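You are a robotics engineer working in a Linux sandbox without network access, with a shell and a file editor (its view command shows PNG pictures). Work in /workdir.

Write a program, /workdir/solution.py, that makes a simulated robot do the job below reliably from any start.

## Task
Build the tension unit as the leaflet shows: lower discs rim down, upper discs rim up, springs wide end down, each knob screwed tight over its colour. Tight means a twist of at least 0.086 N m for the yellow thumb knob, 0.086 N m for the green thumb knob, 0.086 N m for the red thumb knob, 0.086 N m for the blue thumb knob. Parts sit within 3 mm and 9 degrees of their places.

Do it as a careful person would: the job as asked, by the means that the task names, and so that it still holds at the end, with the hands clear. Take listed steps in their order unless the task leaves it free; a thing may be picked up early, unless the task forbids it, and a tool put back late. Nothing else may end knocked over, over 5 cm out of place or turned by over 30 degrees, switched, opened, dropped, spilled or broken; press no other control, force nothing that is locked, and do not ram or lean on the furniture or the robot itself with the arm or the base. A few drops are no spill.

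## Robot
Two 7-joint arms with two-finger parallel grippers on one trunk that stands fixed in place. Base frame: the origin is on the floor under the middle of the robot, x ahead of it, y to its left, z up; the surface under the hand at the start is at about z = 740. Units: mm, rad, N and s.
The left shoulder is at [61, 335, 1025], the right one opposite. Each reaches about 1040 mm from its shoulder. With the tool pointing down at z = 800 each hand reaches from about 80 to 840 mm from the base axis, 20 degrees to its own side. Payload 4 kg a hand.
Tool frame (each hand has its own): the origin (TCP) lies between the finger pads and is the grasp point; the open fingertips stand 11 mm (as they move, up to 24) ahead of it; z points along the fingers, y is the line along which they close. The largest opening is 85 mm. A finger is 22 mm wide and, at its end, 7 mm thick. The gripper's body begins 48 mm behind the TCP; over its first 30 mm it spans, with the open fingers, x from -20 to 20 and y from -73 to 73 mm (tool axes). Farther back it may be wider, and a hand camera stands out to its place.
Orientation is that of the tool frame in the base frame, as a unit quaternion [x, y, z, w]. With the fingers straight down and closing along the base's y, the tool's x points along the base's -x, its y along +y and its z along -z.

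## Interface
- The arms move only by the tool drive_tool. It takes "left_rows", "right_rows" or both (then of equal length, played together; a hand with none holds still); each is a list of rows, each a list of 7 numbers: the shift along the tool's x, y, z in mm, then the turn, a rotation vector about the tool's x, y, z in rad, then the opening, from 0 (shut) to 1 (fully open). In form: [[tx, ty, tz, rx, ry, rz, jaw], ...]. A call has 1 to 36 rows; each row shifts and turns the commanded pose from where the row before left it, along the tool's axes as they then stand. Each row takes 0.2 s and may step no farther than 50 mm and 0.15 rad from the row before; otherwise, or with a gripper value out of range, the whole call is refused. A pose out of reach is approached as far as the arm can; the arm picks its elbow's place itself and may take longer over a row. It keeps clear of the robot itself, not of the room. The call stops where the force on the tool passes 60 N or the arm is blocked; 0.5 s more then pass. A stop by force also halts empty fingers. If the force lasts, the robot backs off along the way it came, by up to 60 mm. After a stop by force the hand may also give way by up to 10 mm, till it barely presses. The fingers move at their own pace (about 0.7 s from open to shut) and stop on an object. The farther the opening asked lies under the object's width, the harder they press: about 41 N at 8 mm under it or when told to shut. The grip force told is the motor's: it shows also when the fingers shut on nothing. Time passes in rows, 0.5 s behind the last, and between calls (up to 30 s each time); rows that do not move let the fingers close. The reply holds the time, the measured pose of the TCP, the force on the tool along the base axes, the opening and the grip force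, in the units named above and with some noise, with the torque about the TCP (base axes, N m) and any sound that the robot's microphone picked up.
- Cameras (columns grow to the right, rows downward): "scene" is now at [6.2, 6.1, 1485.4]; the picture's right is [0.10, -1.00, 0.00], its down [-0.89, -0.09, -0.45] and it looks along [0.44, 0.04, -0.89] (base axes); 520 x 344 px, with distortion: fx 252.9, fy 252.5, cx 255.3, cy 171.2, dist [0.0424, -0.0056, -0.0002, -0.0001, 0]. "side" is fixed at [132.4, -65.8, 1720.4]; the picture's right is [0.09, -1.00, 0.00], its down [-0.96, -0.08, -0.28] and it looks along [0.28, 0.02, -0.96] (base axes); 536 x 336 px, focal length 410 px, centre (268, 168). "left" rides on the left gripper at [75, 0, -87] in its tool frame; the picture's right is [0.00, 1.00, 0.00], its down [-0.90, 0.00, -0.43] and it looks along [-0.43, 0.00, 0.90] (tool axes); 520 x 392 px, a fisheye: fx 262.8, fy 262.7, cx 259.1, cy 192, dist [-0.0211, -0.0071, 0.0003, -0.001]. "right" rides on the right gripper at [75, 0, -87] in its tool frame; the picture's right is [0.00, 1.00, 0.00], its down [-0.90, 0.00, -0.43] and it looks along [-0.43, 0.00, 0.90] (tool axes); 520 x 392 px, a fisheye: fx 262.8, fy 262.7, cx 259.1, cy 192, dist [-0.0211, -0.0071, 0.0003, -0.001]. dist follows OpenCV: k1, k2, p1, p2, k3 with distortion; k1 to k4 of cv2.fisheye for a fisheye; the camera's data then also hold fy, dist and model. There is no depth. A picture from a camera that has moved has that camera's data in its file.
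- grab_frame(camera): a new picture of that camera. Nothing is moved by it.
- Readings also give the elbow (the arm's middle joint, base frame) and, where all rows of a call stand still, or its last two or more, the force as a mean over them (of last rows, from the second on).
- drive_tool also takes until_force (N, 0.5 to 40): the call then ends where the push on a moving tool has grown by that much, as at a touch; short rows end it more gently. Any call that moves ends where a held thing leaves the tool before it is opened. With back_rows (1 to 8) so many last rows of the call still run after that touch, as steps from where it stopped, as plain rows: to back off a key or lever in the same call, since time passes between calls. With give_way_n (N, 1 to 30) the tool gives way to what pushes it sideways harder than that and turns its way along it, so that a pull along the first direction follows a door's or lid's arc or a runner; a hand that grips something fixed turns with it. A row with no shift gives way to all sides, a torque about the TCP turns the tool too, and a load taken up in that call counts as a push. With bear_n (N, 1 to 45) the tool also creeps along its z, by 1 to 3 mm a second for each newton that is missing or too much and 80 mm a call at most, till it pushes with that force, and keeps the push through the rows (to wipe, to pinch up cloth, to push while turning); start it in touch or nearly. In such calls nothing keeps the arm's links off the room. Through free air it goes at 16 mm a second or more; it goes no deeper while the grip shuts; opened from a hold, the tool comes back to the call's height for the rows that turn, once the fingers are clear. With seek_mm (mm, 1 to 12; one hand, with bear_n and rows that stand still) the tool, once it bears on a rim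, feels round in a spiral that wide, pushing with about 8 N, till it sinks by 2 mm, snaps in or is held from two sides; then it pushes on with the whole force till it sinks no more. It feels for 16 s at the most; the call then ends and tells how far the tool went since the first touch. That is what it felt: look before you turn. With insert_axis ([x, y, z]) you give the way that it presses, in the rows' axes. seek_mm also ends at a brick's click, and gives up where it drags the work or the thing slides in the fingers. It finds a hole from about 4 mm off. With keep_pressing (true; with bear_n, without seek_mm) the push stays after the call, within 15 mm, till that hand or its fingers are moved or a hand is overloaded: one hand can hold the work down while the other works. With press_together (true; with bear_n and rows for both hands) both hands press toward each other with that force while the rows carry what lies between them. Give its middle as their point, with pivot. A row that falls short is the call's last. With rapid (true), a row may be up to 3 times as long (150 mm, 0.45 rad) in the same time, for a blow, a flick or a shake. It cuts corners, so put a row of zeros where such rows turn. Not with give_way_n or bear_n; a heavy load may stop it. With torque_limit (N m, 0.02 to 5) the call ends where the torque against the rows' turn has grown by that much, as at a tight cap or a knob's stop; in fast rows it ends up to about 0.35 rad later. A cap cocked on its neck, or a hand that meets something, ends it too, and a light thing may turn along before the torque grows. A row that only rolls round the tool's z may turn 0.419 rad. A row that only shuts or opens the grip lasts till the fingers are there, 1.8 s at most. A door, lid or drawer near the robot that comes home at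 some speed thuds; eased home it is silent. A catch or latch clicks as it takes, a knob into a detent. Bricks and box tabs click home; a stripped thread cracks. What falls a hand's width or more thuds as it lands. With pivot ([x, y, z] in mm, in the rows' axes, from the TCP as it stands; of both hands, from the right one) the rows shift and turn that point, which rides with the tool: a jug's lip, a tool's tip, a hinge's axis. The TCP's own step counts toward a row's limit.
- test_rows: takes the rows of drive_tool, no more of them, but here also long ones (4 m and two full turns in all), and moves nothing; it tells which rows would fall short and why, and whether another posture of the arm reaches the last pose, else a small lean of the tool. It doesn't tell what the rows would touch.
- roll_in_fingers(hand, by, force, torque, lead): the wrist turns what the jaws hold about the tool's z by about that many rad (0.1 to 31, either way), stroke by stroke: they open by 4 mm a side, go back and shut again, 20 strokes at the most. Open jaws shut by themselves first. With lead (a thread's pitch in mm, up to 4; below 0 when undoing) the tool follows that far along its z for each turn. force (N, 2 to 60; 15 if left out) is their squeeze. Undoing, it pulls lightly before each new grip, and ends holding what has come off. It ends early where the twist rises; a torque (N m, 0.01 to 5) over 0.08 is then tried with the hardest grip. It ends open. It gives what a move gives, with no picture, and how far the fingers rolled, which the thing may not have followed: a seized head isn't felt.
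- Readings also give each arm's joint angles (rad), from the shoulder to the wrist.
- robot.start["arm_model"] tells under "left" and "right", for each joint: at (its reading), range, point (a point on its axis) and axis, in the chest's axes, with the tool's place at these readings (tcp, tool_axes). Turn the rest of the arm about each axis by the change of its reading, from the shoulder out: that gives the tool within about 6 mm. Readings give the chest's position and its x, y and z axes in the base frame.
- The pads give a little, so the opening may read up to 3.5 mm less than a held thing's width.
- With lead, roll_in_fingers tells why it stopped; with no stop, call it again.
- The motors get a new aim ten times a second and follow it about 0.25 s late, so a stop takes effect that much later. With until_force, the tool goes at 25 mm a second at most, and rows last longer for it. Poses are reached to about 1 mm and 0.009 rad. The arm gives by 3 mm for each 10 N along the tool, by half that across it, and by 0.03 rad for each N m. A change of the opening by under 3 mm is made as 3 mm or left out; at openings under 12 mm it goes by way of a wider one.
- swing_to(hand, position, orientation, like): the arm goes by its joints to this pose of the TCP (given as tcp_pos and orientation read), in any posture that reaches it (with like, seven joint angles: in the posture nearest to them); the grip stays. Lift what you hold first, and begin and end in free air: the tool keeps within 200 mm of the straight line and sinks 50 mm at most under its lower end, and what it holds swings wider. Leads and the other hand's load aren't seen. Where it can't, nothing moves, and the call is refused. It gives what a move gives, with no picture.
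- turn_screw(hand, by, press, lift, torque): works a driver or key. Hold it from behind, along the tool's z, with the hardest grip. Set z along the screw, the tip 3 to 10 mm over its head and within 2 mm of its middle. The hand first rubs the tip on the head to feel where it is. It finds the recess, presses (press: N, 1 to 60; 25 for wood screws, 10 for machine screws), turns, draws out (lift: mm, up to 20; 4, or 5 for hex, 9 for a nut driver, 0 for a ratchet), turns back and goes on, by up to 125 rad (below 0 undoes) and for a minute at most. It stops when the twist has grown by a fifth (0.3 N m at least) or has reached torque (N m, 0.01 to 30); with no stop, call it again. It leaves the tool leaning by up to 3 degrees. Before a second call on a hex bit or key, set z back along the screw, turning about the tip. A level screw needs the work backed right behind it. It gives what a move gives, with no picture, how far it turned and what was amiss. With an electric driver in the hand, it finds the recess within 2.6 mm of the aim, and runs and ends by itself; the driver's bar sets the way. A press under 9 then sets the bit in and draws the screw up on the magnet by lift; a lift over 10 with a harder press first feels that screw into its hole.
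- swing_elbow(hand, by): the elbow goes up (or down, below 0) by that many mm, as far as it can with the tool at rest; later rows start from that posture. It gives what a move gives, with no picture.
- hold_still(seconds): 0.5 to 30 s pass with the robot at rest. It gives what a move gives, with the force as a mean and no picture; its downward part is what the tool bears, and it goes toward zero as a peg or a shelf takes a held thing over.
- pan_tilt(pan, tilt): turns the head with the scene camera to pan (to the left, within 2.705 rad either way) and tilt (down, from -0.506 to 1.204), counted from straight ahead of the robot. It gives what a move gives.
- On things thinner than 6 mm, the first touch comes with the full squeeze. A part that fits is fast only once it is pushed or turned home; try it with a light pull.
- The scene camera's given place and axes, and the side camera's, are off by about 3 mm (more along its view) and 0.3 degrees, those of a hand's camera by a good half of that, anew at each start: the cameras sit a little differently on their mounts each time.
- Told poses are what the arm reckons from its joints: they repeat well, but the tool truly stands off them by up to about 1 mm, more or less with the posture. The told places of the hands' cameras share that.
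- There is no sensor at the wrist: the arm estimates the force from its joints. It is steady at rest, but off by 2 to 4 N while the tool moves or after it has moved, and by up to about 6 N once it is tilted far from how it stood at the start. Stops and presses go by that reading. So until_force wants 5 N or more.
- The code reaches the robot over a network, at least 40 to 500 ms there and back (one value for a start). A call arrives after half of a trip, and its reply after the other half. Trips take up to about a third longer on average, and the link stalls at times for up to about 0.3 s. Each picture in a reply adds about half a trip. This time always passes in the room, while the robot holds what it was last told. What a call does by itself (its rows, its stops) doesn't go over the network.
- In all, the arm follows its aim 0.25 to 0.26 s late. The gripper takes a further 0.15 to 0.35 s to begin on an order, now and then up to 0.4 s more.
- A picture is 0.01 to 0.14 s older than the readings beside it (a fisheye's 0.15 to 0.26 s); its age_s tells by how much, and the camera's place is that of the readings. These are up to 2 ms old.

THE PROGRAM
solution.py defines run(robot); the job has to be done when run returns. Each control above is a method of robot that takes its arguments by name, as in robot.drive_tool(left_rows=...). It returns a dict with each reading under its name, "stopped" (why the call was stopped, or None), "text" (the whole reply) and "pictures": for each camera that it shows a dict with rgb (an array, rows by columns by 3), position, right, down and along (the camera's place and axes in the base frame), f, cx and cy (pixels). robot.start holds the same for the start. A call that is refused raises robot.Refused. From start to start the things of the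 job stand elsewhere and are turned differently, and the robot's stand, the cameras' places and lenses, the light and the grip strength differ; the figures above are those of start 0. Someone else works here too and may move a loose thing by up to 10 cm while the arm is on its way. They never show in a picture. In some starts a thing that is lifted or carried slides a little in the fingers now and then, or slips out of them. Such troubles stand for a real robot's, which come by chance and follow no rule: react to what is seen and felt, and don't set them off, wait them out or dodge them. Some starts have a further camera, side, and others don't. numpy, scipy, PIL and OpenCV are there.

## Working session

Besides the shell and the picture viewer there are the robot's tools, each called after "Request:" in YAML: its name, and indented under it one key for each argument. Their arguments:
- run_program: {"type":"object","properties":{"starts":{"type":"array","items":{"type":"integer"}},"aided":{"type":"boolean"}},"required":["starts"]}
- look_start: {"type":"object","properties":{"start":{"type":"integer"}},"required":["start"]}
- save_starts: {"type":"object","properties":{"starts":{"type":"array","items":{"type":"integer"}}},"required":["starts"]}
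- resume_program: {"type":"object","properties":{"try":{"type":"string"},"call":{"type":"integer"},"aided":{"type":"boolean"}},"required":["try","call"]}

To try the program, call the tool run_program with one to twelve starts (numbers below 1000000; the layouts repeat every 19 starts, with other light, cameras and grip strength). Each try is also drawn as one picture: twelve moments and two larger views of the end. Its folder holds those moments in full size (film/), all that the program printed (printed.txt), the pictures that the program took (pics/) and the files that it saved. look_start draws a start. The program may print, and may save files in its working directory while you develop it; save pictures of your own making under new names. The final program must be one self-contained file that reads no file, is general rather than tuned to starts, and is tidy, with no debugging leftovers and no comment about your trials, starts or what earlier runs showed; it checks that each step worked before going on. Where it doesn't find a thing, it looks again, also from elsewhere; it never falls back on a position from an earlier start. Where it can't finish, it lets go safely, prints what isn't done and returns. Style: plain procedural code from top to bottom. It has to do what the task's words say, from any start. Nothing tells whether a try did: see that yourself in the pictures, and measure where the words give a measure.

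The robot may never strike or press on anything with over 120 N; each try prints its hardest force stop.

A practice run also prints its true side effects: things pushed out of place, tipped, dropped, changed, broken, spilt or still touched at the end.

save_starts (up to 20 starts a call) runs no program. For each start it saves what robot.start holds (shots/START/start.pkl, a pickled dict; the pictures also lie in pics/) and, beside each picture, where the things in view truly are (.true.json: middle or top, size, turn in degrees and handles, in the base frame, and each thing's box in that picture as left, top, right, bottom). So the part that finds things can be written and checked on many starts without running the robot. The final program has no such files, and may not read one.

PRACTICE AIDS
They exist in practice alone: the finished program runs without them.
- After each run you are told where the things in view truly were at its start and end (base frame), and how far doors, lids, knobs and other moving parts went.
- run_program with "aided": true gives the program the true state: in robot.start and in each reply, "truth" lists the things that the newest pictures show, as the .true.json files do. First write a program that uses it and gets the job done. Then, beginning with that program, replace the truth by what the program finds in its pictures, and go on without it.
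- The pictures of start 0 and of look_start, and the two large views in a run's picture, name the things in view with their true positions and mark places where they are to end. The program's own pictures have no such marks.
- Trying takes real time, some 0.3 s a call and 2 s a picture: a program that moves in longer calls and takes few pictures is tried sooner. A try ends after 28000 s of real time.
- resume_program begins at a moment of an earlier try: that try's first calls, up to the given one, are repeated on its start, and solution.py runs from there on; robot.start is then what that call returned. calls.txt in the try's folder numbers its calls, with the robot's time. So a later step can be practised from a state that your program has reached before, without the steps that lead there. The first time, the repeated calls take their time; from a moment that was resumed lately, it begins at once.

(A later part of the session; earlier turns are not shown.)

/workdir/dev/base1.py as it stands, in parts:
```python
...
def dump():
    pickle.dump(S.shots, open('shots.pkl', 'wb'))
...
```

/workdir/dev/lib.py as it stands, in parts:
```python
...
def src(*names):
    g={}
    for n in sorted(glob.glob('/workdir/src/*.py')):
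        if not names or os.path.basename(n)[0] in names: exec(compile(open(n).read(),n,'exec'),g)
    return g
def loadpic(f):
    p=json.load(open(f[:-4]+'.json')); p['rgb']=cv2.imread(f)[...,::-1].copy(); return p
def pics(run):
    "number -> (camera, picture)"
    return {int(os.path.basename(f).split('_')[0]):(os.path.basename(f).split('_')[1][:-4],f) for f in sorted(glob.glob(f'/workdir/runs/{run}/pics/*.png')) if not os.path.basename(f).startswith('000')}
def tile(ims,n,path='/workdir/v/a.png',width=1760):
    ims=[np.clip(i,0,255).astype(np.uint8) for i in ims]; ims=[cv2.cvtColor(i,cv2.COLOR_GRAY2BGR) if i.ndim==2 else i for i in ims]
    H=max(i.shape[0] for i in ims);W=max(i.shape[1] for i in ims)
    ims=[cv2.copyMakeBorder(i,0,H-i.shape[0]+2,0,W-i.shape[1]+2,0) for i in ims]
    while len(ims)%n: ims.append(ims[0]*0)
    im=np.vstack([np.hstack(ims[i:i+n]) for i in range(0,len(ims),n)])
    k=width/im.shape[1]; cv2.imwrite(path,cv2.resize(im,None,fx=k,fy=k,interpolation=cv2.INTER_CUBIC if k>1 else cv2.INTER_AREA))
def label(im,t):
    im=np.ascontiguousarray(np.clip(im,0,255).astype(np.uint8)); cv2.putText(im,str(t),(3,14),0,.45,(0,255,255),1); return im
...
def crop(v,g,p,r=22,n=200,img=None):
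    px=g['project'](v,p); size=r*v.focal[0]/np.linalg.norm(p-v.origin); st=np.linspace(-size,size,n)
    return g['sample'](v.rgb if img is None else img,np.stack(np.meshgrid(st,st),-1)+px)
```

Request:
run_program:
  starts: [31,32,33,34,35,36,37,38,39,40,41,42]

```text
start 31: the program ran to its end; ended at 1270 s after 299 calls; force stops 0; side effects: none; picture: runs/035_start31/film.png
truly, at the start (base frame, mm): eyelet bar middle [340.0, 320.0, 750.0], turned 91.0 degrees; tension disc middle [404.0, 239.0, 758.0], turned 98.0 degrees; tension disc middle [398.0, 289.0, 761.0], turned 98.0 degrees; tension spring middle [395.0, -120.0, 757.0], turned -100.0 degrees; tension disc middle [456.0, 246.0, 758.0], turned 98.0 degrees; tension disc middle [449.0, 296.0, 761.0], turned 98.0 degrees; tension spring middle [446.0, -129.0, 757.0], turned -100.0 degrees; tension disc middle [507.0, 253.0, 758.0], turned 98.0 degrees; tension disc middle [501.0, 303.0, 761.0], turned 98.0 degrees; tension spring middle [497.0, -138.0, 757.0], turned -100.0 degrees; tension disc middle [559.0, 260.0, 758.0], turned 98.0 degrees; tension disc middle [552.0, 310.0, 761.0], turned 98.0 degrees; tension spring middle [548.0, -147.0, 757.0], turned -100.0 degrees; yellow thumb knob middle [488.0, -176.0, 757.0], turned 28.0 degrees; green thumb knob middle [318.0, -121.0, 749.0], turned 127.0 degrees; red thumb knob middle [682.0, -213.0, 749.0], turned -153.0 degrees
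truly, at the end (base frame, mm): eyelet bar middle [546.0, 40.0, 778.0], turned 90.0 degrees; tension disc middle [517.0, 118.0, 775.0], turned 103.0 degrees; tension disc middle [517.0, 118.0, 780.0], turned -3.0 degrees; tension disc middle [517.0, 66.0, 775.0], turned -1.0 degrees; tension disc middle [517.0, 66.0, 780.0], turned -1.0 degrees; tension spring middle [517.0, 118.0, 788.0], turned -82.0 degrees; tension disc middle [517.0, 14.0, 775.0], turned 111.0 degrees; tension disc middle [517.0, 14.0, 780.0], turned -7.0 degrees; tension spring middle [518.0, 66.0, 788.0], turned 159.0 degrees; tension disc middle [517.0, -38.0, 775.0], turned 82.0 degrees; tension disc middle [518.0, -38.0, 780.0], turned -10.0 degrees; tension spring middle [517.0, 15.0, 788.0], turned -123.0 degrees; yellow thumb knob middle [517.0, 118.0, 806.0], turned -54.0 degrees; green thumb knob middle [517.0, 66.0, 806.0], turned 111.0 degrees; red thumb knob middle [517.0, 14.0, 806.0], turned 141.0 degrees; blue thumb knob middle [517.0, -38.0, 806.0], turned 8.0 degrees

start 32: the program ran to its end; ended at 1253 s after 298 calls; force stops 0; side effects: none; picture: runs/035_start32/film.png
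truly, at the start (base frame, mm): eyelet bar middle [411.0, 107.0, 750.0], turned 92.0 degrees; tension disc middle [404.0, 289.0, 758.0], turned 82.0 degrees; tension disc middle [411.0, 339.0, 761.0], turned 82.0 degrees; tension spring middle [426.0, -59.0, 757.0], turned -105.0 degrees; tension disc middle [455.0, 282.0, 758.0], turned 82.0 degrees; tension disc middle [462.0, 332.0, 761.0], turned 82.0 degrees; tension spring middle [476.0, -73.0, 757.0], turned -105.0 degrees; tension disc middle [507.0, 275.0, 758.0], turned 82.0 degrees; tension disc middle [514.0, 324.0, 761.0], turned 82.0 degrees; tension spring middle [527.0, -86.0, 757.0], turned -105.0 degrees; tension disc middle [558.0, 267.0, 758.0], turned 82.0 degrees; tension disc middle [565.0, 317.0, 761.0], turned 82.0 degrees; tension spring middle [577.0, -99.0, 757.0], turned -105.0 degrees; yellow thumb knob middle [514.0, -134.0, 757.0], turned -105.0 degrees; green thumb knob middle [357.0, -14.0, 749.0], turned -180.0 degrees; red thumb knob middle [592.0, 10.0, 749.0], turned 38.0 degrees
truly, at the end (base frame, mm): eyelet bar middle [545.0, 90.0, 778.0], turned 90.0 degrees; tension disc middle [517.0, 12.0, 775.0], turned 1.0 degrees; tension disc middle [517.0, 13.0, 780.0], turned -37.0 degrees; tension spring middle [516.0, 169.0, 788.0], turned 174.0 degrees; tension disc middle [518.0, 64.0, 775.0], turned 80.0 degrees; tension disc middle [517.0, 64.0, 780.0], turned -2.0 degrees; tension spring middle [516.0, 12.0, 788.0], turned 146.0 degrees; tension disc middle [517.0, 117.0, 775.0], turned -4.0 degrees; tension disc middle [517.0, 117.0, 780.0], turned 68.0 degrees; tension spring middle [516.0, 116.0, 788.0], turned 158.0 degrees; tension disc middle [517.0, 168.0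, 775.0], turned 90.0 degrees; tension disc middle [517.0, 169.0, 780.0], turned 68.0 degrees; tension spring middle [516.0, 64.0, 788.0], turned 149.0 degrees; yellow thumb knob middle [517.0, 168.0, 806.0], turned 61.0 degrees; green thumb knob middle [517.0, 116.0, 806.0], turned 107.0 degrees; red thumb knob middle [517.0, 64.0, 806.0], turned -47.0 degrees

start 33: the program ran to its end; ended at 1141 s after 522 calls; force stops 0; side effects: none; picture: runs/035_start33/film.png
truly, at the start (base frame, mm): eyelet bar middle [370.0, 120.0, 750.0], turned -66.0 degrees; tension disc middle [334.0, 300.0, 758.0], turned 107.0 degrees; tension disc middle [320.0, 348.0, 761.0], turned 107.0 degrees; tension spring middle [334.0, -45.0, 757.0], turned -94.0 degrees; tension disc middle [384.0, 315.0, 758.0], turned 107.0 degrees; tension disc middle [370.0, 363.0, 761.0], turned 107.0 degrees; tension spring middle [385.0, -49.0, 757.0], turned -94.0 degrees; tension disc middle [434.0, 330.0, 758.0], turned 107.0 degrees; tension disc middle [419.0, 378.0, 761.0], turned 107.0 degrees; tension spring middle [437.0, -52.0, 757.0], turned -94.0 degrees; tension disc middle [484.0, 345.0, 758.0], turned 107.0 degrees; tension disc middle [469.0, 393.0, 761.0], turned 107.0 degrees; tension spring middle [489.0, -56.0, 757.0], turned -94.0 degrees; yellow thumb knob middle [435.0, -118.0, 757.0], turned 52.0 degrees; green thumb knob middle [276.0, 54.0, 749.0], turned -143.0 degrees; red thumb knob middle [609.0, -112.0, 749.0], turned 108.0 degrees
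truly, at the end (base frame, mm): eyelet bar middle [496.0, 140.0, 778.0], turned -90.0 degrees; tension disc middle [467.0, 218.0, 775.0], turned -2.0 degrees; tension disc middle [467.0, 219.0, 780.0], turned -2.0 degrees; tension disc middle [466.0, 166.0, 775.0], turned 107.0 degrees; tension disc middle [466.0, 166.0, 780.0], turned -1.0 degrees; tension spring middle [385.0, -49.0, 757.0], turned -94.0 degrees; tension disc middle [467.0, 115.0, 775.0], turned -6.0 degrees; tension disc middle [467.0, 115.0, 780.0], turned -7.0 degrees; tension spring middle [437.0, -52.0, 757.0], turned -94.0 degrees; tension disc middle [466.0, 63.0, 775.0], turned 102.0 degrees; tension disc middle [467.0, 62.0, 780.0], turned 87.0 degrees; tension spring middle [467.0, 166.0, 788.0], turned -105.0 degrees; yellow thumb knob middle [435.0, -118.0, 757.0], turned 52.0 degrees; green thumb knob middle [276.0, 54.0, 749.0], turned -143.0 degrees; red thumb knob middle [609.0, -112.0, 749.0], turned 108.0 degrees; blue thumb knob middle [382.0, -99.0, 757.0], turned -94.0 degrees
Not done: spring at red, spring at blue, knob at yellow, knob at green, knob at red, knob at blue (it did not work in many attempts)

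start 34: the program ran to its end; ended at 1245 s after 285 calls; force stops 0; side effects: none; picture: runs/035_start34/film.png
truly, at the start (base frame, mm): eyelet bar middle [337.0, 379.0, 750.0], turned -88.0 degrees; tension disc middle [406.0, 355.0, 758.0], turned 105.0 degrees; tension disc middle [393.0, 403.0, 761.0], turned 105.0 degrees; tension spring middle [373.0, 30.0, 757.0], turned -99.0 degrees; tension disc middle [456.0, 368.0, 758.0], turned 105.0 degrees; tension disc middle [443.0, 417.0, 761.0], turned 105.0 degrees; tension spring middle [424.0, 22.0, 757.0], turned -99.0 degrees; tension disc middle [506.0, 382.0, 758.0], turned 105.0 degrees; tension disc middle [493.0, 430.0, 761.0], turned 105.0 degrees; tension spring middle [475.0, 14.0, 757.0], turned -99.0 degrees; tension disc middle [556.0, 395.0, 758.0], turned 105.0 degrees; tension disc middle [543.0, 444.0, 761.0], turned 105.0 degrees; tension spring middle [527.0, 6.0, 757.0], turned -99.0 degrees; yellow thumb knob middle [468.0, -36.0, 757.0], turned -99.0 degrees; green thumb knob middle [355.0, 166.0, 749.0], turned 93.0 degrees; red thumb knob middle [523.0, -57.0, 757.0], turned -100.0 degrees
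truly, at the end (base frame, mm): eyelet bar middle [546.0, 190.0, 778.0], turned -90.0 degrees; tension disc middle [517.0, 268.0, 775.0], turned 93.0 degrees; tension disc middle [517.0, 269.0, 780.0], turned -1.0 degrees; tension disc middle [517.0, 217.0, 775.0], turned 0.0 degrees; tension disc middle [517.0, 217.0, 780.0], turned 0.0 degrees; tension spring middle [516.0, 217.0, 788.0], turned 178.0 degrees; tension disc middle [517.0, 165.0, 775.0], turned 101.0 degrees; tension disc middle [517.0, 164.0, 780.0], turned -7.0 degrees; tension spring middle [516.0, 165.0, 788.0], turned 167.0 degrees; tension disc middle [517.0, 113.0, 775.0], turned 101.0 degrees; tension disc middle [517.0, 113.0, 780.0], turned 76.0 degrees; tension spring middle [516.0, 113.0, 788.0], turned -101.0 degrees; yellow thumb knob middle [517.0, 268.0, 806.0], turned 54.0 degrees; green thumb knob middle [517.0, 216.0, 806.0], turned 5.0 degrees; red thumb knob middle [517.0, 164.0, 806.0], turned 153.0 degrees; blue thumb knob middle [517.0, 112.0, 806.0], turned 59.0 degrees

start 35: the program ran to its end; ended at 1543 s after 415 calls; force stops 0; side effects: none; picture: runs/035_start35/film.png
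truly, at the start (base frame, mm): eyelet bar middle [352.0, 206.0, 750.0], turned 114.0 degrees; tension disc middle [367.0, 397.0, 758.0], turned 99.0 degrees; tension disc middle [358.0, 447.0, 761.0], turned 99.0 degrees; tension spring middle [360.0, -3.0, 757.0], turned -87.0 degrees; tension disc middle [418.0, 406.0, 758.0], turned 99.0 degrees; tension disc middle [410.0, 455.0, 761.0], turned 99.0 degrees; tension spring middle [412.0, -1.0, 757.0], turned -87.0 degrees; tension disc middle [469.0, 414.0, 758.0], turned 99.0 degrees; tension disc middle [461.0, 464.0, 761.0], turned 99.0 degrees; tension spring middle [464.0, 2.0, 757.0], turned -87.0 degrees; tension disc middle [521.0, 423.0, 758.0], turned 99.0 degrees; tension disc middle [512.0, 472.0, 761.0], turned 99.0 degrees; tension spring middle [516.0, 5.0, 757.0], turned -87.0 degrees; yellow thumb knob middle [467.0, -48.0, 757.0], turned -87.0 degrees; green thumb knob middle [303.0, 77.0, 749.0], turned 132.0 degrees; red thumb knob middle [535.0, 68.0, 749.0], turned -20.0 degrees
truly, at the end (base frame, mm): eyelet bar middle [496.0, 190.0, 778.0], turned 90.0 degrees; tension disc middle [467.0, 268.0, 775.0], turned -3.0 degrees; tension disc middle [467.0, 111.0, 775.0], turned -79.0 degrees; tension spring middle [466.0, 163.0, 788.0], turned -62.0 degrees; tension disc middle [467.0, 269.0, 780.0], turned -31.0 degrees; tension disc middle [467.0, 216.0, 780.0], turned -2.0 degrees; tension spring middle [468.0, 112.0, 788.0], turned -75.0 degrees; tension disc middle [467.0, 216.0, 775.0], turned -2.0 degrees; tension disc middle [467.0, 164.0, 780.0], turned -8.0 degrees; tension spring middle [467.0, 215.0, 788.0], turned -71.0 degrees; tension disc middle [466.0, 164.0, 775.0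], turned 64.0 degrees; tension disc middle [467.0, 112.0, 780.0], turned 53.0 degrees; tension spring middle [467.0, 269.0, 788.0], turned -81.0 degrees; yellow thumb knob middle [467.0, 268.0, 806.0], turned -157.0 degrees; green thumb knob middle [467.0, 216.0, 806.0], turned 82.0 degrees; red thumb knob middle [467.0, 164.0, 806.0], turned -105.0 degrees

start 36: the program ran to its end; ended at 1320 s after 307 calls; force stops 0; side effects: none; picture: runs/035_start36/film.png
truly, at the start (base frame, mm): eyelet bar middle [410.0, 174.0, 750.0], turned 86.0 degrees; tension disc middle [353.0, 379.0, 758.0], turned 71.0 degrees; tension disc middle [369.0, 426.0, 761.0], turned 71.0 degrees; tension spring middle [392.0, -46.0, 757.0], turned -91.0 degrees; tension disc middle [402.0, 362.0, 758.0], turned 71.0 degrees; tension disc middle [418.0, 410.0, 761.0], turned 71.0 degrees; tension spring middle [444.0, -47.0, 757.0], turned -91.0 degrees; tension disc middle [452.0, 346.0, 758.0], turned 71.0 degrees; tension disc middle [468.0, 393.0, 761.0], turned 71.0 degrees; tension spring middle [496.0, -48.0, 757.0], turned -91.0 degrees; tension disc middle [501.0, 329.0, 758.0], turned 71.0 degrees; tension disc middle [517.0, 377.0, 761.0], turned 71.0 degrees; tension spring middle [548.0, -49.0, 757.0], turned -91.0 degrees; yellow thumb knob middle [495.0, -98.0, 757.0], turned -91.0 degrees; green thumb knob middle [362.0, 120.0, 749.0], turned -29.0 degrees; red thumb knob middle [642.0, -126.0, 749.0], turned 166.0 degrees
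truly, at the end (base frame, mm): eyelet bar middle [545.0, 140.0, 778.0], turned 90.0 degrees; tension disc middle [517.0, 62.0, 775.0], turned 46.0 degrees; tension disc middle [517.0, 62.0, 780.0], turned -8.0 degrees; tension spring middle [517.0, 217.0, 788.0], turned -167.0 degrees; tension disc middle [517.0, 114.0, 775.0], turned 56.0 degrees; tension disc middle [517.0, 114.0, 780.0], turned -3.0 degrees; tension spring middle [517.0, 166.0, 788.0], turned -66.0 degrees; tension disc middle [517.0, 166.0, 775.0], turned 3.0 degrees; tension disc middle [517.0, 166.0, 780.0], turned 6.0 degrees; tension spring middle [516.0, 62.0, 788.0], turned 179.0 degrees; tension disc middle [517.0, 218.0, 775.0], turned 69.0 degrees; tension disc middle [517.0, 219.0, 780.0], turned -1.0 degrees; tension spring middle [517.0, 114.0, 788.0], turned -109.0 degrees; yellow thumb knob middle [517.0, 218.0, 806.0], turned -153.0 degrees; green thumb knob middle [517.0, 166.0, 806.0], turned -118.0 degrees; red thumb knob middle [517.0, 114.0, 806.0], turned 152.0 degrees

start 37: the program ran to its end; ended at 1192 s after 292 calls; force stops 0; side effects: none; picture: runs/035_start37/film.png
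truly, at the start (base frame, mm): eyelet bar middle [387.0, 80.0, 750.0], turned 100.0 degrees; tension disc middle [368.0, 279.0, 758.0], turned 98.0 degrees; tension disc middle [361.0, 329.0, 761.0], turned 98.0 degrees; tension spring middle [399.0, -90.0, 757.0], turned -90.0 degrees; tension disc middle [420.0, 287.0, 758.0], turned 98.0 degrees; tension disc middle [413.0, 336.0, 761.0], turned 98.0 degrees; tension spring middle [451.0, -90.0, 757.0], turned -90.0 degrees; tension disc middle [471.0, 294.0, 758.0], turned 98.0 degrees; tension disc middle [464.0, 343.0, 761.0], turned 98.0 degrees; tension spring middle [503.0, -90.0, 757.0], turned -90.0 degrees; tension disc middle [523.0, 301.0, 758.0], turned 98.0 degrees; tension disc middle [516.0, 350.0, 761.0], turned 98.0 degrees; tension spring middle [555.0, -90.0, 757.0], turned -90.0 degrees; yellow thumb knob middle [503.0, -140.0, 757.0], turned -90.0 degrees; green thumb knob middle [343.0, -169.0, 749.0], turned -146.0 degrees; red thumb knob middle [646.0, -112.0, 749.0], turned -88.0 degrees
truly, at the end (base frame, mm): eyelet bar middle [546.0, 90.0, 778.0], turned 90.0 degrees; tension disc middle [517.0, 168.0, 775.0], turned 10.0 degrees; tension disc middle [516.0, 168.0, 780.0], turned -5.0 degrees; tension spring middle [517.0, 65.0, 788.0], turned -145.0 degrees; tension disc middle [517.0, 116.0, 775.0], turned 94.0 degrees; tension disc middle [517.0, 116.0, 780.0], turned -3.0 degrees; tension spring middle [517.0, 11.0, 788.0], turned -82.0 degrees; tension disc middle [517.0, 64.0, 775.0], turned -1.0 degrees; tension disc middle [517.0, 64.0, 780.0], turned -1.0 degrees; tension spring middle [517.0, 168.0, 788.0], turned -73.0 degrees; tension disc middle [517.0, 12.0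, 775.0], turned 94.0 degrees; tension disc middle [517.0, 12.0, 780.0], turned 92.0 degrees; tension spring middle [517.0, 117.0, 788.0], turned -102.0 degrees; yellow thumb knob middle [517.0, 168.0, 806.0], turned 3.0 degrees; green thumb knob middle [517.0, 116.0, 806.0], turned -100.0 degrees; red thumb knob middle [517.0, 64.0, 806.0], turned -165.0 degrees

start 38: the program ran to its end; ended at 1312 s after 341 calls; force stops 0; side effects: none; picture: runs/035_start38/film.png
truly, at the start (base frame, mm): eyelet bar middle [335.0, 173.0, 750.0], turned -81.0 degrees; tension disc middle [406.0, 208.0, 758.0], turned 78.0 degrees; tension disc middle [416.0, 257.0, 761.0], turned 78.0 degrees; tension spring middle [392.0, -196.0, 757.0], turned -87.0 degrees; tension disc middle [457.0, 198.0, 758.0], turned 78.0 degrees; tension disc middle [467.0, 246.0, 761.0], turned 78.0 degrees; tension spring middle [444.0, -194.0, 757.0], turned -87.0 degrees; tension disc middle [508.0, 187.0, 758.0], turned 78.0 degrees; tension disc middle [518.0, 236.0, 761.0], turned 78.0 degrees; tension spring middle [496.0, -191.0, 757.0], turned -87.0 degrees; tension disc middle [559.0, 177.0, 758.0], turned 78.0 degrees; tension disc middle [569.0, 226.0, 761.0], turned 78.0 degrees; tension spring middle [548.0, -189.0, 757.0], turned -87.0 degrees; yellow thumb knob middle [498.0, -241.0, 757.0], turned -87.0 degrees; green thumb knob middle [440.0, -83.0, 749.0], turned -175.0 degrees; red thumb knob middle [595.0, -21.0, 749.0], turned -179.0 degrees
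truly, at the end (base frame, mm): eyelet bar middle [546.0, -10.0, 778.0], turned -90.0 degrees; tension disc middle [517.0, -87.0, 775.0], turned -4.0 degrees; tension disc middle [517.0, -88.0, 780.0], turned 66.0 degrees; tension spring middle [517.0, -88.0, 788.0], turned -64.0 degrees; tension disc middle [517.0, -36.0, 775.0], turned 81.0 degrees; tension disc middle [518.0, -36.0, 780.0], turned -9.0 degrees; tension spring middle [518.0, -36.0, 788.0], turned -68.0 degrees; tension disc middle [518.0, 16.0, 775.0], turned 2.0 degrees; tension disc middle [517.0, 16.0, 780.0], turned 82.0 degrees; tension spring middle [517.0, 16.0, 788.0], turned -58.0 degrees; tension disc middle [517.0, 68.0, 775.0], turned 89.0 degrees; tension disc middle [517.0, 68.0, 780.0], turned -2.0 degrees; tension spring middle [517.0, 69.0, 788.0], turned -101.0 degrees; yellow thumb knob middle [517.0, 68.0, 806.0], turned -85.0 degrees; green thumb knob middle [517.0, 16.0, 806.0], turned 109.0 degrees; red thumb knob middle [517.0, -36.0, 806.0], turned 94.0 degrees

start 39: the program ran to its end; ended at 1284 s after 300 calls; force stops 0; side effects: none; picture: runs/035_start39/film.png
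truly, at the start (base frame, mm): eyelet bar middle [405.0, 143.0, 750.0], turned 116.0 degrees; tension disc middle [396.0, 307.0, 758.0], turned 87.0 degrees; tension disc middle [399.0, 357.0, 761.0], turned 87.0 degrees; tension spring middle [406.0, -114.0, 757.0], turned -91.0 degrees; tension disc middle [448.0, 304.0, 758.0], turned 87.0 degrees; tension disc middle [451.0, 354.0, 761.0], turned 87.0 degrees; tension spring middle [458.0, -115.0, 757.0], turned -91.0 degrees; tension disc middle [500.0, 301.0, 758.0], turned 87.0 degrees; tension disc middle [503.0, 351.0, 761.0], turned 87.0 degrees; tension spring middle [509.0, -116.0, 757.0], turned -91.0 degrees; tension disc middle [552.0, 298.0, 758.0], turned 87.0 degrees; tension disc middle [555.0, 347.0, 761.0], turned 87.0 degrees; tension spring middle [561.0, -118.0, 757.0], turned -91.0 degrees; yellow thumb knob middle [508.0, -166.0, 757.0], turned -91.0 degrees; green thumb knob middle [352.0, -3.0, 749.0], turned -86.0 degrees; red thumb knob middle [634.0, -160.0, 749.0], turned -130.0 degrees
truly, at the end (base frame, mm): eyelet bar middle [546.0, 90.0, 778.0], turned 90.0 degrees; tension disc middle [517.0, 12.0, 775.0], turned 77.0 degrees; tension disc middle [517.0, 12.0, 780.0], turned -8.0 degrees; tension spring middle [517.0, 169.0, 788.0], turned -52.0 degrees; tension disc middle [517.0, 64.0, 775.0], turned -9.0 degrees; tension disc middle [518.0, 64.0, 780.0], turned -10.0 degrees; tension spring middle [517.0, 12.0, 788.0], turned -83.0 degrees; tension disc middle [517.0, 117.0, 775.0], turned 80.0 degrees; tension disc middle [517.0, 116.0, 780.0], turned 68.0 degrees; tension spring middle [516.0, 117.0, 788.0], turned 174.0 degrees; tension disc middle [516.0, 169.0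, 775.0], turned 78.0 degrees; tension disc middle [517.0, 168.0, 780.0], turned -9.0 degrees; tension spring middle [516.0, 65.0, 788.0], turned -107.0 degrees; yellow thumb knob middle [517.0, 168.0, 806.0], turned -168.0 degrees; green thumb knob middle [517.0, 116.0, 806.0], turned -165.0 degrees; red thumb knob middle [517.0, 64.0, 806.0], turned -133.0 degrees

start 40: the program ran to its end; ended at 1847 s after 640 calls; force stops 0; side effects: none; picture: runs/035_start40/film.png
truly, at the start (base frame, mm): eyelet bar middle [334.0, 74.0, 750.0], turned 95.0 degrees; tension disc middle [365.0, 249.0, 758.0], turned 102.0 degrees; tension disc middle [355.0, 298.0, 761.0], turned 102.0 degrees; tension spring middle [336.0, -149.0, 757.0], turned -89.0 degrees; tension disc middle [416.0, 259.0, 758.0], turned 102.0 degrees; tension disc middle [406.0, 308.0, 761.0], turned 102.0 degrees; tension spring middle [388.0, -148.0, 757.0], turned -89.0 degrees; tension disc middle [467.0, 270.0, 758.0], turned 102.0 degrees; tension disc middle [457.0, 319.0, 761.0], turned 102.0 degrees; tension spring middle [440.0, -147.0, 757.0], turned -89.0 degrees; tension disc middle [518.0, 280.0, 758.0], turned 102.0 degrees; tension disc middle [508.0, 329.0, 761.0], turned 102.0 degrees; tension spring middle [492.0, -146.0, 757.0], turned -89.0 degrees; yellow thumb knob middle [449.0, -189.0, 757.0], turned -130.0 degrees; green thumb knob middle [300.0, -67.0, 749.0], turned 98.0 degrees; red thumb knob middle [534.0, -54.0, 749.0], turned -70.0 degrees
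truly, at the end (base frame, mm): eyelet bar middle [496.0, 40.0, 778.0], turned 90.0 degrees; tension disc middle [467.0, 118.0, 775.0], turned -7.0 degrees; tension disc middle [468.0, 118.0, 780.0], turned 75.0 degrees; tension spring middle [467.0, 66.0, 788.0], turned -91.0 degrees; tension disc middle [467.0, 66.0, 775.0], turned 103.0 degrees; tension disc middle [467.0, 66.0, 780.0], turned -5.0 degrees; tension spring middle [467.0, -39.0, 788.0], turned -146.0 degrees; tension disc middle [467.0, 14.0, 775.0], turned -9.0 degrees; tension disc middle [468.0, 14.0, 780.0], turned -9.0 degrees; tension spring middle [467.0, 14.0, 788.0], turned -74.0 degrees; tension disc middle [467.0, -38.0, 775.0], turned 103.0 degrees; tension disc middle [467.0, -38.0, 780.0], turned 93.0 degrees; tension spring middle [467.0, 118.0, 788.0], turned -100.0 degrees; yellow thumb knob middle [467.0, 118.0, 806.0], turned 179.0 degrees; green thumb knob middle [467.0, 66.0, 806.0], turned 48.0 degrees; red thumb knob middle [467.0, 14.0, 806.0], turned -53.0 degrees

start 41: the program ran to its end; ended at 896 s after 491 calls; force stops 0; side effects: none; picture: runs/035_start41/film.png
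truly, at the start (base frame, mm): eyelet bar middle [464.0, 543.0, 750.0], turned 177.0 degrees; tension disc middle [462.0, 404.0, 758.0], turned 95.0 degrees; tension disc middle [457.0, 454.0, 761.0], turned 95.0 degrees; tension spring middle [453.0, 43.0, 757.0], turned -91.0 degrees; tension disc middle [514.0, 408.0, 758.0], turned 95.0 degrees; tension disc middle [509.0, 458.0, 761.0], turned 95.0 degrees; tension spring middle [505.0, 43.0, 757.0], turned -91.0 degrees; tension disc middle [565.0, 413.0, 758.0], turned 95.0 degrees; tension disc middle [561.0, 463.0, 761.0], turned 95.0 degrees; tension spring middle [557.0, 42.0, 757.0], turned -91.0 degrees; tension disc middle [617.0, 418.0, 758.0], turned 95.0 degrees; tension disc middle [613.0, 467.0, 761.0], turned 95.0 degrees; tension spring middle [609.0, 41.0, 757.0], turned -91.0 degrees; yellow thumb knob middle [556.0, -8.0, 757.0], turned -91.0 degrees; green thumb knob middle [423.0, 130.0, 749.0], turned -167.0 degrees; red thumb knob middle [683.0, -14.0, 749.0], turned 131.0 degrees
truly, at the end (base frame, mm): eyelet bar middle [596.0, 240.0, 778.0], turned 90.0 degrees; tension disc middle [567.0, 318.0, 775.0], turned 81.0 degrees; tension disc middle [567.0, 318.0, 780.0], turned 50.0 degrees; tension spring middle [567.0, 319.0, 788.0], turned -62.0 degrees; tension disc middle [567.0, 267.0, 775.0], turned -1.0 degrees; tension disc middle [567.0, 267.0, 780.0], turned -1.0 degrees; tension spring middle [568.0, 214.0, 788.0], turned -79.0 degrees; tension disc middle [566.0, 214.0, 775.0], turned 69.0 degrees; tension disc middle [567.0, 214.0, 780.0], turned -6.0 degrees; tension spring middle [557.0, 42.0, 757.0], turned -91.0 degrees; tension disc middle [567.0, 162.0, 775.0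], turned 89.0 degrees; tension disc middle [567.0, 162.0, 780.0], turned 67.0 degrees; tension spring middle [566.0, 266.0, 788.0], turned -94.0 degrees; yellow thumb knob middle [556.0, -8.0, 757.0], turned -91.0 degrees; green thumb knob middle [423.0, 130.0, 749.0], turned -167.0 degrees; red thumb knob middle [683.0, -14.0, 749.0], turned 131.0 degrees
Not done: spring at blue, knob at yellow, knob at green, knob at red, knob at blue (it did not work in many attempts)

start 42: the program ran to its end; ended at 1348 s after 334 calls; force stops 0; side effects: none; picture: runs/035_start42/film.png
truly, at the start (base frame, mm): eyelet bar middle [410.0, 131.0, 750.0], turned -70.0 degrees; tension disc middle [397.0, 290.0, 758.0], turned 96.0 degrees; tension disc middle [392.0, 339.0, 761.0], turned 96.0 degrees; tension spring middle [346.0, -92.0, 746.0], turned 99.0 degrees; tension disc middle [449.0, 295.0, 758.0], turned 96.0 degrees; tension disc middle [443.0, 345.0, 761.0], turned 96.0 degrees; tension spring middle [431.0, -102.0, 757.0], turned -95.0 degrees; tension disc middle [500.0, 301.0, 758.0], turned 96.0 degrees; tension disc middle [495.0, 350.0, 761.0], turned 96.0 degrees; tension spring middle [483.0, -106.0, 757.0], turned -95.0 degrees; tension disc middle [552.0, 306.0, 758.0], turned 96.0 degrees; tension disc middle [547.0, 356.0, 761.0], turned 96.0 degrees; tension spring middle [534.0, -110.0, 757.0], turned -95.0 degrees; yellow thumb knob middle [479.0, -156.0, 757.0], turned -95.0 degrees; green thumb knob middle [367.0, -33.0, 749.0], turned -175.0 degrees; red thumb knob middle [599.0, -156.0, 749.0], turned 44.0 degrees
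truly, at the end (base frame, mm): eyelet bar middle [545.0, 90.0, 778.0], turned -90.0 degrees; tension disc middle [517.0, 168.0, 775.0], turned -6.0 degrees; tension disc middle [517.0, 169.0, 780.0], turned -2.0 degrees; tension spring middle [517.0, 169.0, 788.0], turned 114.0 degrees; tension disc middle [517.0, 117.0, 775.0], turned 92.0 degrees; tension disc middle [518.0, 116.0, 780.0], turned -3.0 degrees; tension spring middle [517.0, 117.0, 788.0], turned -74.0 degrees; tension disc middle [517.0, 64.0, 775.0], turned -8.0 degrees; tension disc middle [517.0, 64.0, 780.0], turned -8.0 degrees; tension spring middle [517.0, 65.0, 788.0], turned 168.0 degrees; tension disc middle [517.0, 13.0, 775.0], turned 90.0 degrees; tension disc middle [517.0, 13.0, 780.0], turned 80.0 degrees; tension spring middle [517.0, 13.0, 788.0], turned -90.0 degrees; yellow thumb knob middle [517.0, 168.0, 806.0], turned 160.0 degrees; green thumb knob middle [517.0, 116.0, 806.0], turned 109.0 degrees; red thumb knob middle [517.0, 64.0, 806.0], turned -74.0 degrees
```

```bash
cd /workdir; ls runs/035_start33; ls runs/035_start33/pics | wc -l; sed -n '195,250p' runs/035_start33/calls.txt | cut -c1-200
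```

```text
calls.txt
film
film.png
pics
printed.txt
solution.py
410
195 442.2 s drive_tool
196 442.4 s grab_frame
197 446.2 s drive_tool
198 446.4 s grab_frame
199 453.8 s drive_tool
200 454.0 s grab_frame
201 461.3 s drive_tool
202 461.6 s grab_frame
203 465.8 s drive_tool
204 466.0 s grab_frame
205 468.3 s drive_tool
206 468.6 s grab_frame
207 470.7 s drive_tool
208 470.9 s grab_frame
209 473.6 s drive_tool
210 473.9 s grab_frame
211 481.4 s drive_tool
212 481.7 s grab_frame
213 486.8 s drive_tool
214 487.1 s grab_frame
215 490.5 s drive_tool
216 490.7 s grab_frame
217 493.0 s drive_tool
218 493.3 s grab_frame
219 495.4 s drive_tool
220 495.6 s grab_frame
221 498.3 s drive_tool
222 498.6 s grab_frame
223 505.9 s drive_tool
224 506.2 s grab_frame
225 514.4 s drive_tool
226 514.7 s grab_frame
227 516.3 s drive_tool
228 516.6 s grab_frame
229 522.7 s drive_tool
230 523.0 s grab_frame
231 528.4 s drive_tool
232 528.7 s grab_frame
233 534.4 s drive_tool
234 534.7 s grab_frame
235 543.4 s drive_tool
236 543.7 s grab_frame
237 552.4 s drive_tool
238 553.6 s drive_tool
239 553.9 s grab_frame
240 562.9 s drive_tool
241 563.1 s grab_frame
242 571.9 s drive_tool
243 573.0 s drive_tool
244 573.3 s grab_frame
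245 582.1 s drive_tool
246 582.4 s grab_frame
247 587.7 s drive_tool
248 588.0 s grab_frame
249 596.8 s drive_tool
250 600.0 s drive_tool
```

```bash
cd /workdir; sed -n '195,260p' runs/035_start41/calls.txt | cut -c1-200; ls runs/035_start41/pics | tail -20
```

```text
195 378.8 s drive_tool
196 379.0 s grab_frame
197 381.2 s drive_tool
198 381.3 s grab_frame
199 388.3 s drive_tool
200 388.4 s grab_frame
201 392.8 s drive_tool
202 392.9 s grab_frame
203 396.2 s drive_tool
204 396.3 s grab_frame
205 398.3 s drive_tool
206 398.4 s grab_frame
207 400.2 s drive_tool
208 400.3 s grab_frame
209 402.5 s drive_tool
210 402.6 s grab_frame
211 409.6 s drive_tool
212 409.6 s grab_frame
213 414.0 s drive_tool
214 414.1 s grab_frame
215 418.0 s drive_tool
216 418.1 s grab_frame
217 420.1 s drive_tool
218 420.2 s grab_frame
219 422.0 s drive_tool
220 422.1 s grab_frame
221 424.3 s drive_tool
222 424.4 s grab_frame
223 429.2 s drive_tool
224 429.3 s grab_frame
225 432.6 s drive_tool
226 432.7 s grab_frame
227 434.7 s drive_tool
228 434.8 s grab_frame
229 436.6 s drive_tool
230 436.6 s grab_frame
231 438.9 s drive_tool
232 438.9 s grab_frame
233 445.7 s drive_tool
234 445.8 s grab_frame
235 450.8 s drive_tool
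236 450.9 s grab_frame
237 456.1 s drive_tool
238 456.2 s grab_frame
239 459.3 s drive_tool
240 459.4 s grab_frame
241 461.4 s drive_tool
242 461.4 s grab_frame
243 465.2 s drive_tool
244 465.3 s grab_frame
245 467.3 s drive_tool
246 467.4 s grab_frame
247 469.2 s drive_tool
248 469.2 s grab_frame
249 471.5 s drive_tool
250 471.6 s grab_frame
251 475.7 s drive_tool
252 480.5 s drive_tool
253 480.6 s grab_frame
254 482.8 s drive_tool
255 482.9 s grab_frame
256 484.7 s drive_tool
257 484.8 s grab_frame
258 490.3 s drive_tool
259 493.1 s drive_tool
260 493.1 s grab_frame
519_right.json
519_right.png
522_left.json
522_left.png
525_left.json
525_left.png
527_left.json
527_left.png
529_left.json
529_left.png
531_left.json
531_left.png
534_right.json
534_right.png
536_right.json
536_right.png
538_right.json
538_right.png
541_left.json
541_left.png
```

```bash
cd /workdir; cat dev/mont.py; cat dev/lib.py; ls runs/035_start41/pics | grep png | sed -n '55,100p' | tr '\n' ' '; echo; ls runs/035_start33/pics | grep png | sed -n '45,90p' | tr '\n' ' '
```

```text
import sys,pickle,cv2,numpy as np
S=pickle.load(open(sys.argv[1]+'/shots.pkl','rb'))
ids=eval(sys.argv[2]); n=int(sys.argv[3]) if len(sys.argv)>3 else 4
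crop=eval(sys.argv[4]) if len(sys.argv)>4 else (140,380,130,390)
ims=[]
for i in ids:
    if i>=len(S): break
    im=S[i]['pic']['rgb'][crop[0]:crop[1],crop[2]:crop[3],::-1][::-1,::-1]; k=1760/n/im.shape[1]
    im=cv2.resize(np.ascontiguousarray(im),None,fx=k,fy=k,interpolation=cv2.INTER_CUBIC); cv2.putText(im,f"{i} {S[i]['tag']}",(5,20),0,.6,(0,255,255),2); ims.append(im)
while len(ims)%n: ims.append(ims[0]*0)
cv2.imwrite('v/a.png',np.vstack([np.hstack(ims[i:i+n]) for i in range(0,len(ims),n)]))
import sys,json,glob,pickle,time,os
import numpy as np, cv2
np.set_printoptions(suppress=True,precision=2,linewidth=200)
def src(*names):
    g={}
    for n in sorted(glob.glob('/workdir/src/*.py')):
        if not names or os.path.basename(n)[0] in names: exec(compile(open(n).read(),n,'exec'),g)
    return g
def loadpic(f):
    p=json.load(open(f[:-4]+'.json')); p['rgb']=cv2.imread(f)[...,::-1].copy(); return p
def pics(run):
    "number -> (camera, picture)"
    return {int(os.path.basename(f).split('_')[0]):(os.path.basename(f).split('_')[1][:-4],f) for f in sorted(glob.glob(f'/workdir/runs/{run}/pics/*.png')) if not os.path.basename(f).startswith('000')}
def tile(ims,n,path='/workdir/v/a.png',width=1760):
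    ims=[np.clip(i,0,255).astype(np.uint8) for i in ims]; ims=[cv2.cvtColor(i,cv2.COLOR_GRAY2BGR) if i.ndim==2 else i for i in ims]
    H=max(i.shape[0] for i in ims);W=max(i.shape[1] for i in ims)
    ims=[cv2.copyMakeBorder(i,0,H-i.shape[0]+2,0,W-i.shape[1]+2,0) for i in ims]
    while len(ims)%n: ims.append(ims[0]*0)
    im=np.vstack([np.hstack(ims[i:i+n]) for i in range(0,len(ims),n)])
    k=width/im.shape[1]; cv2.imwrite(path,cv2.resize(im,None,fx=k,fy=k,interpolation=cv2.INTER_CUBIC if k>1 else cv2.INTER_AREA))
def label(im,t):
    im=np.ascontiguousarray(np.clip(im,0,255).astype(np.uint8)); cv2.putText(im,str(t),(3,14),0,.45,(0,255,255),1); return im
def load014(s,g):
    "list of (entry, view) with calibrated views"
    P=pics(f'014_start{s}'); L=json.load(open(f'/workdir/runs/014_start{s}/log.json')); out=[]; bases={}
    for h in ('left','right'):
        ps=[loadpic(P[n][1]) for n in P if P[n][0]==h]
        c=[l for l in L if l['tag']=='cal' and l['hand']==h][0]
        b,m=g['fit_base'](ps[:8],np.array(c['base'])); bases[h]=b
        es=[dict(tag='cal',hand=h,jaw=85,thing=None)]*5+[l for l in L if l['tag']!='cal' and l['hand']==h]
        assert len(es)==len(ps)
        out+=[(e,g['make_view'](p,m)) for e,p in zip(es,ps)]
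    return out,bases
import re
def loadrun(run,g):
    "entries: dict(step, call, hand, op, file, tag) in order, and per-hand (base, mount, cast)"
    P=pics(run); order=sorted(P); E=[]; step='survey'; op={'left':85,'right':85}; tag=None; cal={}
    for l in open(f'/workdir/runs/{run}/printed.txt'):
        if l.startswith('STEP'): step=l[5:].strip()
        if l.startswith('   hook'): tag=l.split()[1]
        m=re.match(r'\s+#(\d+) t=\S+ \S+ ([lr]) .* op (\S+)',l)
        if m: op[{'l':'left','r':'right'}[m[2]]]=float(m[3]); tag=None
        m=re.match(r'\s+#(\d+) pic (\S+)',l)
        if m:
            n=order[len(E)]; assert P[n][0]==m[2],(n,l)
            E.append(dict(step=step,call=int(m[1]),hand=m[2],op=op.get(m[2]),file=P[n][1],tag=tag))
    f=f'/workdir/dev/cal_{run}.pkl'
    if os.path.exists(f): return E,pickle.load(open(f,'rb'))
    for h in ('left','right'):
        ps=[loadpic(e['file']) for e in E if e['step']=='survey' and e['hand']==h]
        ms=sorted((g['spot_base'](g['make_view'](p)) for p in ps[:4]),key=lambda m:-m[0])
        b,m=g['fit_base'](ps,np.median([b for _,b in ms[:3]],0))
        cal[h]=(b,m,g['colour_cast']([g['make_view'](p,m) for p in ps],b))
    pickle.dump(cal,open(f,'wb'))
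    return E,cal
def getview(e,cal,g):
    b,m,c=cal[e['hand']]
    return g['classify'](g['make_view'](loadpic(e['file']),m),c,e['op'])
def crop(v,g,p,r=22,n=200,img=None):
    px=g['project'](v,p); size=r*v.focal[0]/np.linalg.norm(p-v.origin); st=np.linspace(-size,size,n)
    return g['sample'](v.rgb if img is None else img,np.stack(np.meshgrid(st,st),-1)+px)
225_left.png 227_left.png 229_left.png 231_left.png 233_left.png 236_left.png 238_left.png 240_left.png 242_left.png 244_left.png 246_left.png 249_left.png 251_left.png 253_left.png 255_left.png 257_left.png 259_left.png 261_left.png 264_left.png 266_left.png 268_left.png 270_left.png 272_left.png 274_left.png 277_left.png 279_left.png 281_left.png 283_left.png 285_left.png 287_left.png 289_left.png 293_right.png 295_right.png 297_right.png 300_left.png 302_left.png 304_left.png 306_left.png 308_left.png 312_right.png 314_right.png 316_right.png 319_left.png 321_left.png 323_left.png 325_left.png 
197_left.png 199_left.png 208_left.png 210_left.png 212_left.png 215_left.png 217_left.png 219_left.png 221_left.png 230_left.png 232_left.png 234_left.png 237_left.png 239_left.png 241_left.png 243_left.png 245_left.png 247_left.png 250_left.png 252_left.png 254_left.png 256_left.png 258_left.png 260_left.png 262_left.png 265_left.png 267_left.png 269_left.png 271_left.png 273_left.png 276_left.png 279_left.png 281_left.png 285_left.png 287_left.png 289_left.png 292_left.png 295_left.png 297_left.png 299_left.png 301_left.png 303_left.png 305_left.png 307_left.png 309_left.png 311_left.png 
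```

```bash
cd /workdir/dev; cat >> lib.py <<'E'
def calrun(run,g):
    "calibration of a run without a log, from its first pictures"
    P=pics(run); order=sorted(P); cal={}
    f=f'/workdir/dev/cal_{run}.pkl'
    if os.path.exists(f): return P,pickle.load(open(f,'rb'))
    for h,n in (('right',6),('left',7)):
        ps=[loadpic(P[k][1]) for k in order if P[k][0]==h][:n]
        ms=sorted((g['spot_base'](g['make_view'](p)) for p in ps[:4]),key=lambda m:-m[0])
        b,m=g['fit_base'](ps,np.median([b for _,b in ms[:3]],0))
        cal[h]=(b,m,g['colour_cast']([g['make_view'](p,m) for p in ps],b))
    pickle.dump(cal,open(f,'wb'))
    return P,cal
E
cat > t50.py <<'E'
from lib import *
g=src()
for run,T in (('035_start41',(557,42,757)),('035_start33',(385,-49,757))):
    P,cal=calrun(run,g); print(run,cal); T=np.array(T,float); ims=[]
    for n in sorted(P):
        h,f=P[n]; p=loadpic(f)
        d=np.linalg.norm(np.array(p['position'])-T)
        if d<215 and n>150:
            b,m,c=cal[h]; v=g['classify'](g['make_view'](p,m),c,27)
            found=g['spot_round']([v],'spring',T[:2]-140,T[:2]+140,740)
            print(n,h,round(d),[(np.round(q.place[:2]-T[:2]).tolist(),round(float(q.score),2)) for q in found])
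            if len(ims)<24: ims+=[label(crop(v,g,T,35)[...,::-1],n),255*crop(v,g,T,35,img=v.maps['spring']),255*crop(v,g,T,35,img=v.maps['floor'])]
    tile(ims,9,f'/workdir/v/{run}.png')
E
python t50.py 2>&1 | cut -c1-200 | head -90
```

```text
035_start41 {'right': (array([566.7 , 240.2 , 767.73,   0.  ]), array([ 0.71, -0.73, -3.8 , -0.  , -0.  ,  0.  ]), array([ 0.06, -0.13])), 'left': (array([567.71, 239.67, 768.36,   0.  ]), array([ 0.7
170 left 190 [([-104.0, 2.0], 0.95), ([2.0, 0.0], 0.95), ([56.0, 0.0], 0.95), ([78.0, -94.0], 0.8), ([114.0, -94.0], 0.71), ([138.0, -94.0], 0.71)]
183 left 184 [([-52.0, 0.0], 0.95), ([54.0, -2.0], 0.95), ([136.0, -94.0], 0.75)]
186 left 199 [([-110.0, -88.0], 0.71), ([-78.0, -88.0], 0.74), ([-52.0, -2.0], 0.95), ([-12.0, -88.0], 0.79), ([2.0, -2.0], 0.95), ([12.0, -88.0], 0.75), ([42.0, -88.0], 0.78), ([54.0, -2.0], 0.95)]
188 left 189 [([-92.0, -94.0], 0.75), ([-60.0, -94.0], 0.75), ([-52.0, 0.0], 0.95), ([-46.0, -94.0], 0.74), ([-34.0, -94.0], 0.74), ([-14.0, -94.0], 0.76), ([0.0, 0.0], 0.86), ([12.0, -94.0], 0.76), (
197 left 195 [([-140.0, -92.0], 0.78), ([-66.0, -94.0], 0.75), ([-52.0, 0.0], 0.78), ([-48.0, -92.0], 0.75), ([-22.0, -94.0], 0.77), ([2.0, 0.0], 0.95), ([102.0, -92.0], 0.73)]
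218 left 186 [([52.0, -96.0], 0.83), ([68.0, -94.0], 0.72), ([92.0, -94.0], 0.71), ([120.0, -94.0], 0.73)]
221 left 213 [([2.0, 2.0], 0.94), ([90.0, -100.0], 0.71)]
223 left 192 [([-136.0, -94.0], 0.79), ([120.0, -96.0], 0.84), ([138.0, -94.0], 0.7)]
238 left 211 [([2.0, 2.0], 0.94), ([86.0, -100.0], 0.71)]
261 left 210 [([-138.0, -98.0], 0.7), ([-36.0, -100.0], 0.7), ([2.0, 2.0], 0.94)]
478 right 212 [([-4.0, -86.0], 0.74), ([0.0, 0.0], 0.95), ([30.0, -86.0], 0.77)]
035_start33 {'right': (array([466.75, 140.84, 768.11,   0.  ]), array([-0.34,  0.38,  1.44,  0.  , -0.  ,  0.  ]), array([ 0.03, -0.08])), 'left': (array([467.37, 138.58, 768.33,   0.  ]), array([ 1.2
173 left 195 [([-108.0, -102.0], 0.72), ([-58.0, -102.0], 0.76), ([-32.0, -102.0], 0.75), ([0.0, -102.0], 0.76), ([2.0, -2.0], 0.95), ([56.0, -6.0], 0.92), ([108.0, -10.0], 0.84)]
175 left 184 [([-86.0, -102.0], 0.73), ([-68.0, -102.0], 0.73), ([-52.0, 2.0], 0.95), ([-46.0, -102.0], 0.75), ([-18.0, -102.0], 0.75), ([8.0, -102.0], 0.73), ([26.0, -102.0], 0.74), ([54.0, -4.0], 0.
177 left 195 [([-90.0, -102.0], 0.72), ([-70.0, -102.0], 0.75), ([-58.0, -102.0], 0.76), ([-52.0, 2.0], 0.74), ([-42.0, -102.0], 0.76), ([-16.0, -102.0], 0.76), ([0.0, -102.0], 0.76), ([2.0, 0.0], 0.9
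208 left 194 [([-42.0, -104.0], 0.7), ([-2.0, 0.0], 0.95), ([0.0, -104.0], 0.77), ([106.0, -8.0], 0.95)]
210 left 184 [([-86.0, -102.0], 0.72), ([-46.0, -102.0], 0.76), ([-28.0, -102.0], 0.76), ([10.0, -102.0], 0.76), ([30.0, -102.0], 0.76), ([54.0, -4.0], 0.95), ([106.0, -6.0], 0.94), ([124.0, -102.0], 
212 left 194 [([-42.0, -104.0], 0.71), ([-2.0, 0.0], 0.95), ([0.0, -104.0], 0.8), ([106.0, -8.0], 0.95)]
215 left 185 [([54.0, -4.0], 0.95), ([108.0, -8.0], 0.95), ([118.0, -104.0], 0.83)]
217 left 193 [([-40.0, -104.0], 0.71), ([0.0, -104.0], 0.8), ([0.0, 0.0], 0.95), ([106.0, -8.0], 0.95)]
219 left 186 [([-60.0, -104.0], 0.71), ([-40.0, -104.0], 0.72), ([-16.0, -104.0], 0.71), ([0.0, 0.0], 0.86), ([2.0, -104.0], 0.71), ([46.0, -104.0], 0.72), ([52.0, -4.0], 0.95), ([74.0, -104.0], 0.71)
221 left 191 [([-38.0, -102.0], 0.75), ([-4.0, -102.0], 0.74), ([0.0, -2.0], 0.95), ([32.0, -102.0], 0.75), ([52.0, -6.0], 0.94), ([62.0, -102.0], 0.73), ([106.0, -10.0], 0.95)]
265 left 202 [([-110.0, -102.0], 0.73), ([-72.0, -102.0], 0.76), ([-18.0, -104.0], 0.74), ([2.0, -2.0], 0.95), ([8.0, -102.0], 0.83), ([56.0, -4.0], 0.94)]
295 left 194 [([-88.0, -102.0], 0.75), ([-72.0, -102.0], 0.76), ([-58.0, -102.0], 0.76), ([-38.0, -102.0], 0.76), ([-10.0, -102.0], 0.74), ([4.0, 0.0], 0.95), ([56.0, -4.0], 0.92)]
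318 left 203 [([-2.0, 2.0], 0.95), ([52.0, -4.0], 0.95)]
349 left 207 [([50.0, -104.0], 0.75), ([52.0, -4.0], 0.95), ([92.0, -104.0], 0.77), ([128.0, -104.0], 0.76)]
362 left 202 [([48.0, -106.0], 0.73), ([52.0, -4.0], 0.95), ([88.0, -106.0], 0.76), ([132.0, -106.0], 0.73)]
466 left 209 [([34.0, -106.0], 0.74), ([50.0, -106.0], 0.75), ([52.0, -4.0], 0.95), ([70.0, -106.0], 0.76), ([90.0, -106.0], 0.76), ([106.0, -106.0], 0.76), ([138.0, -104.0], 0.76)]
574 left 197 [([-118.0, -102.0], 0.71), ([-64.0, -102.0], 0.74), ([-34.0, -102.0], 0.72), ([-18.0, -102.0], 0.73), ([2.0, 0.0], 0.95), ([14.0, -102.0], 0.82), ([56.0, -4.0], 0.93)]
```

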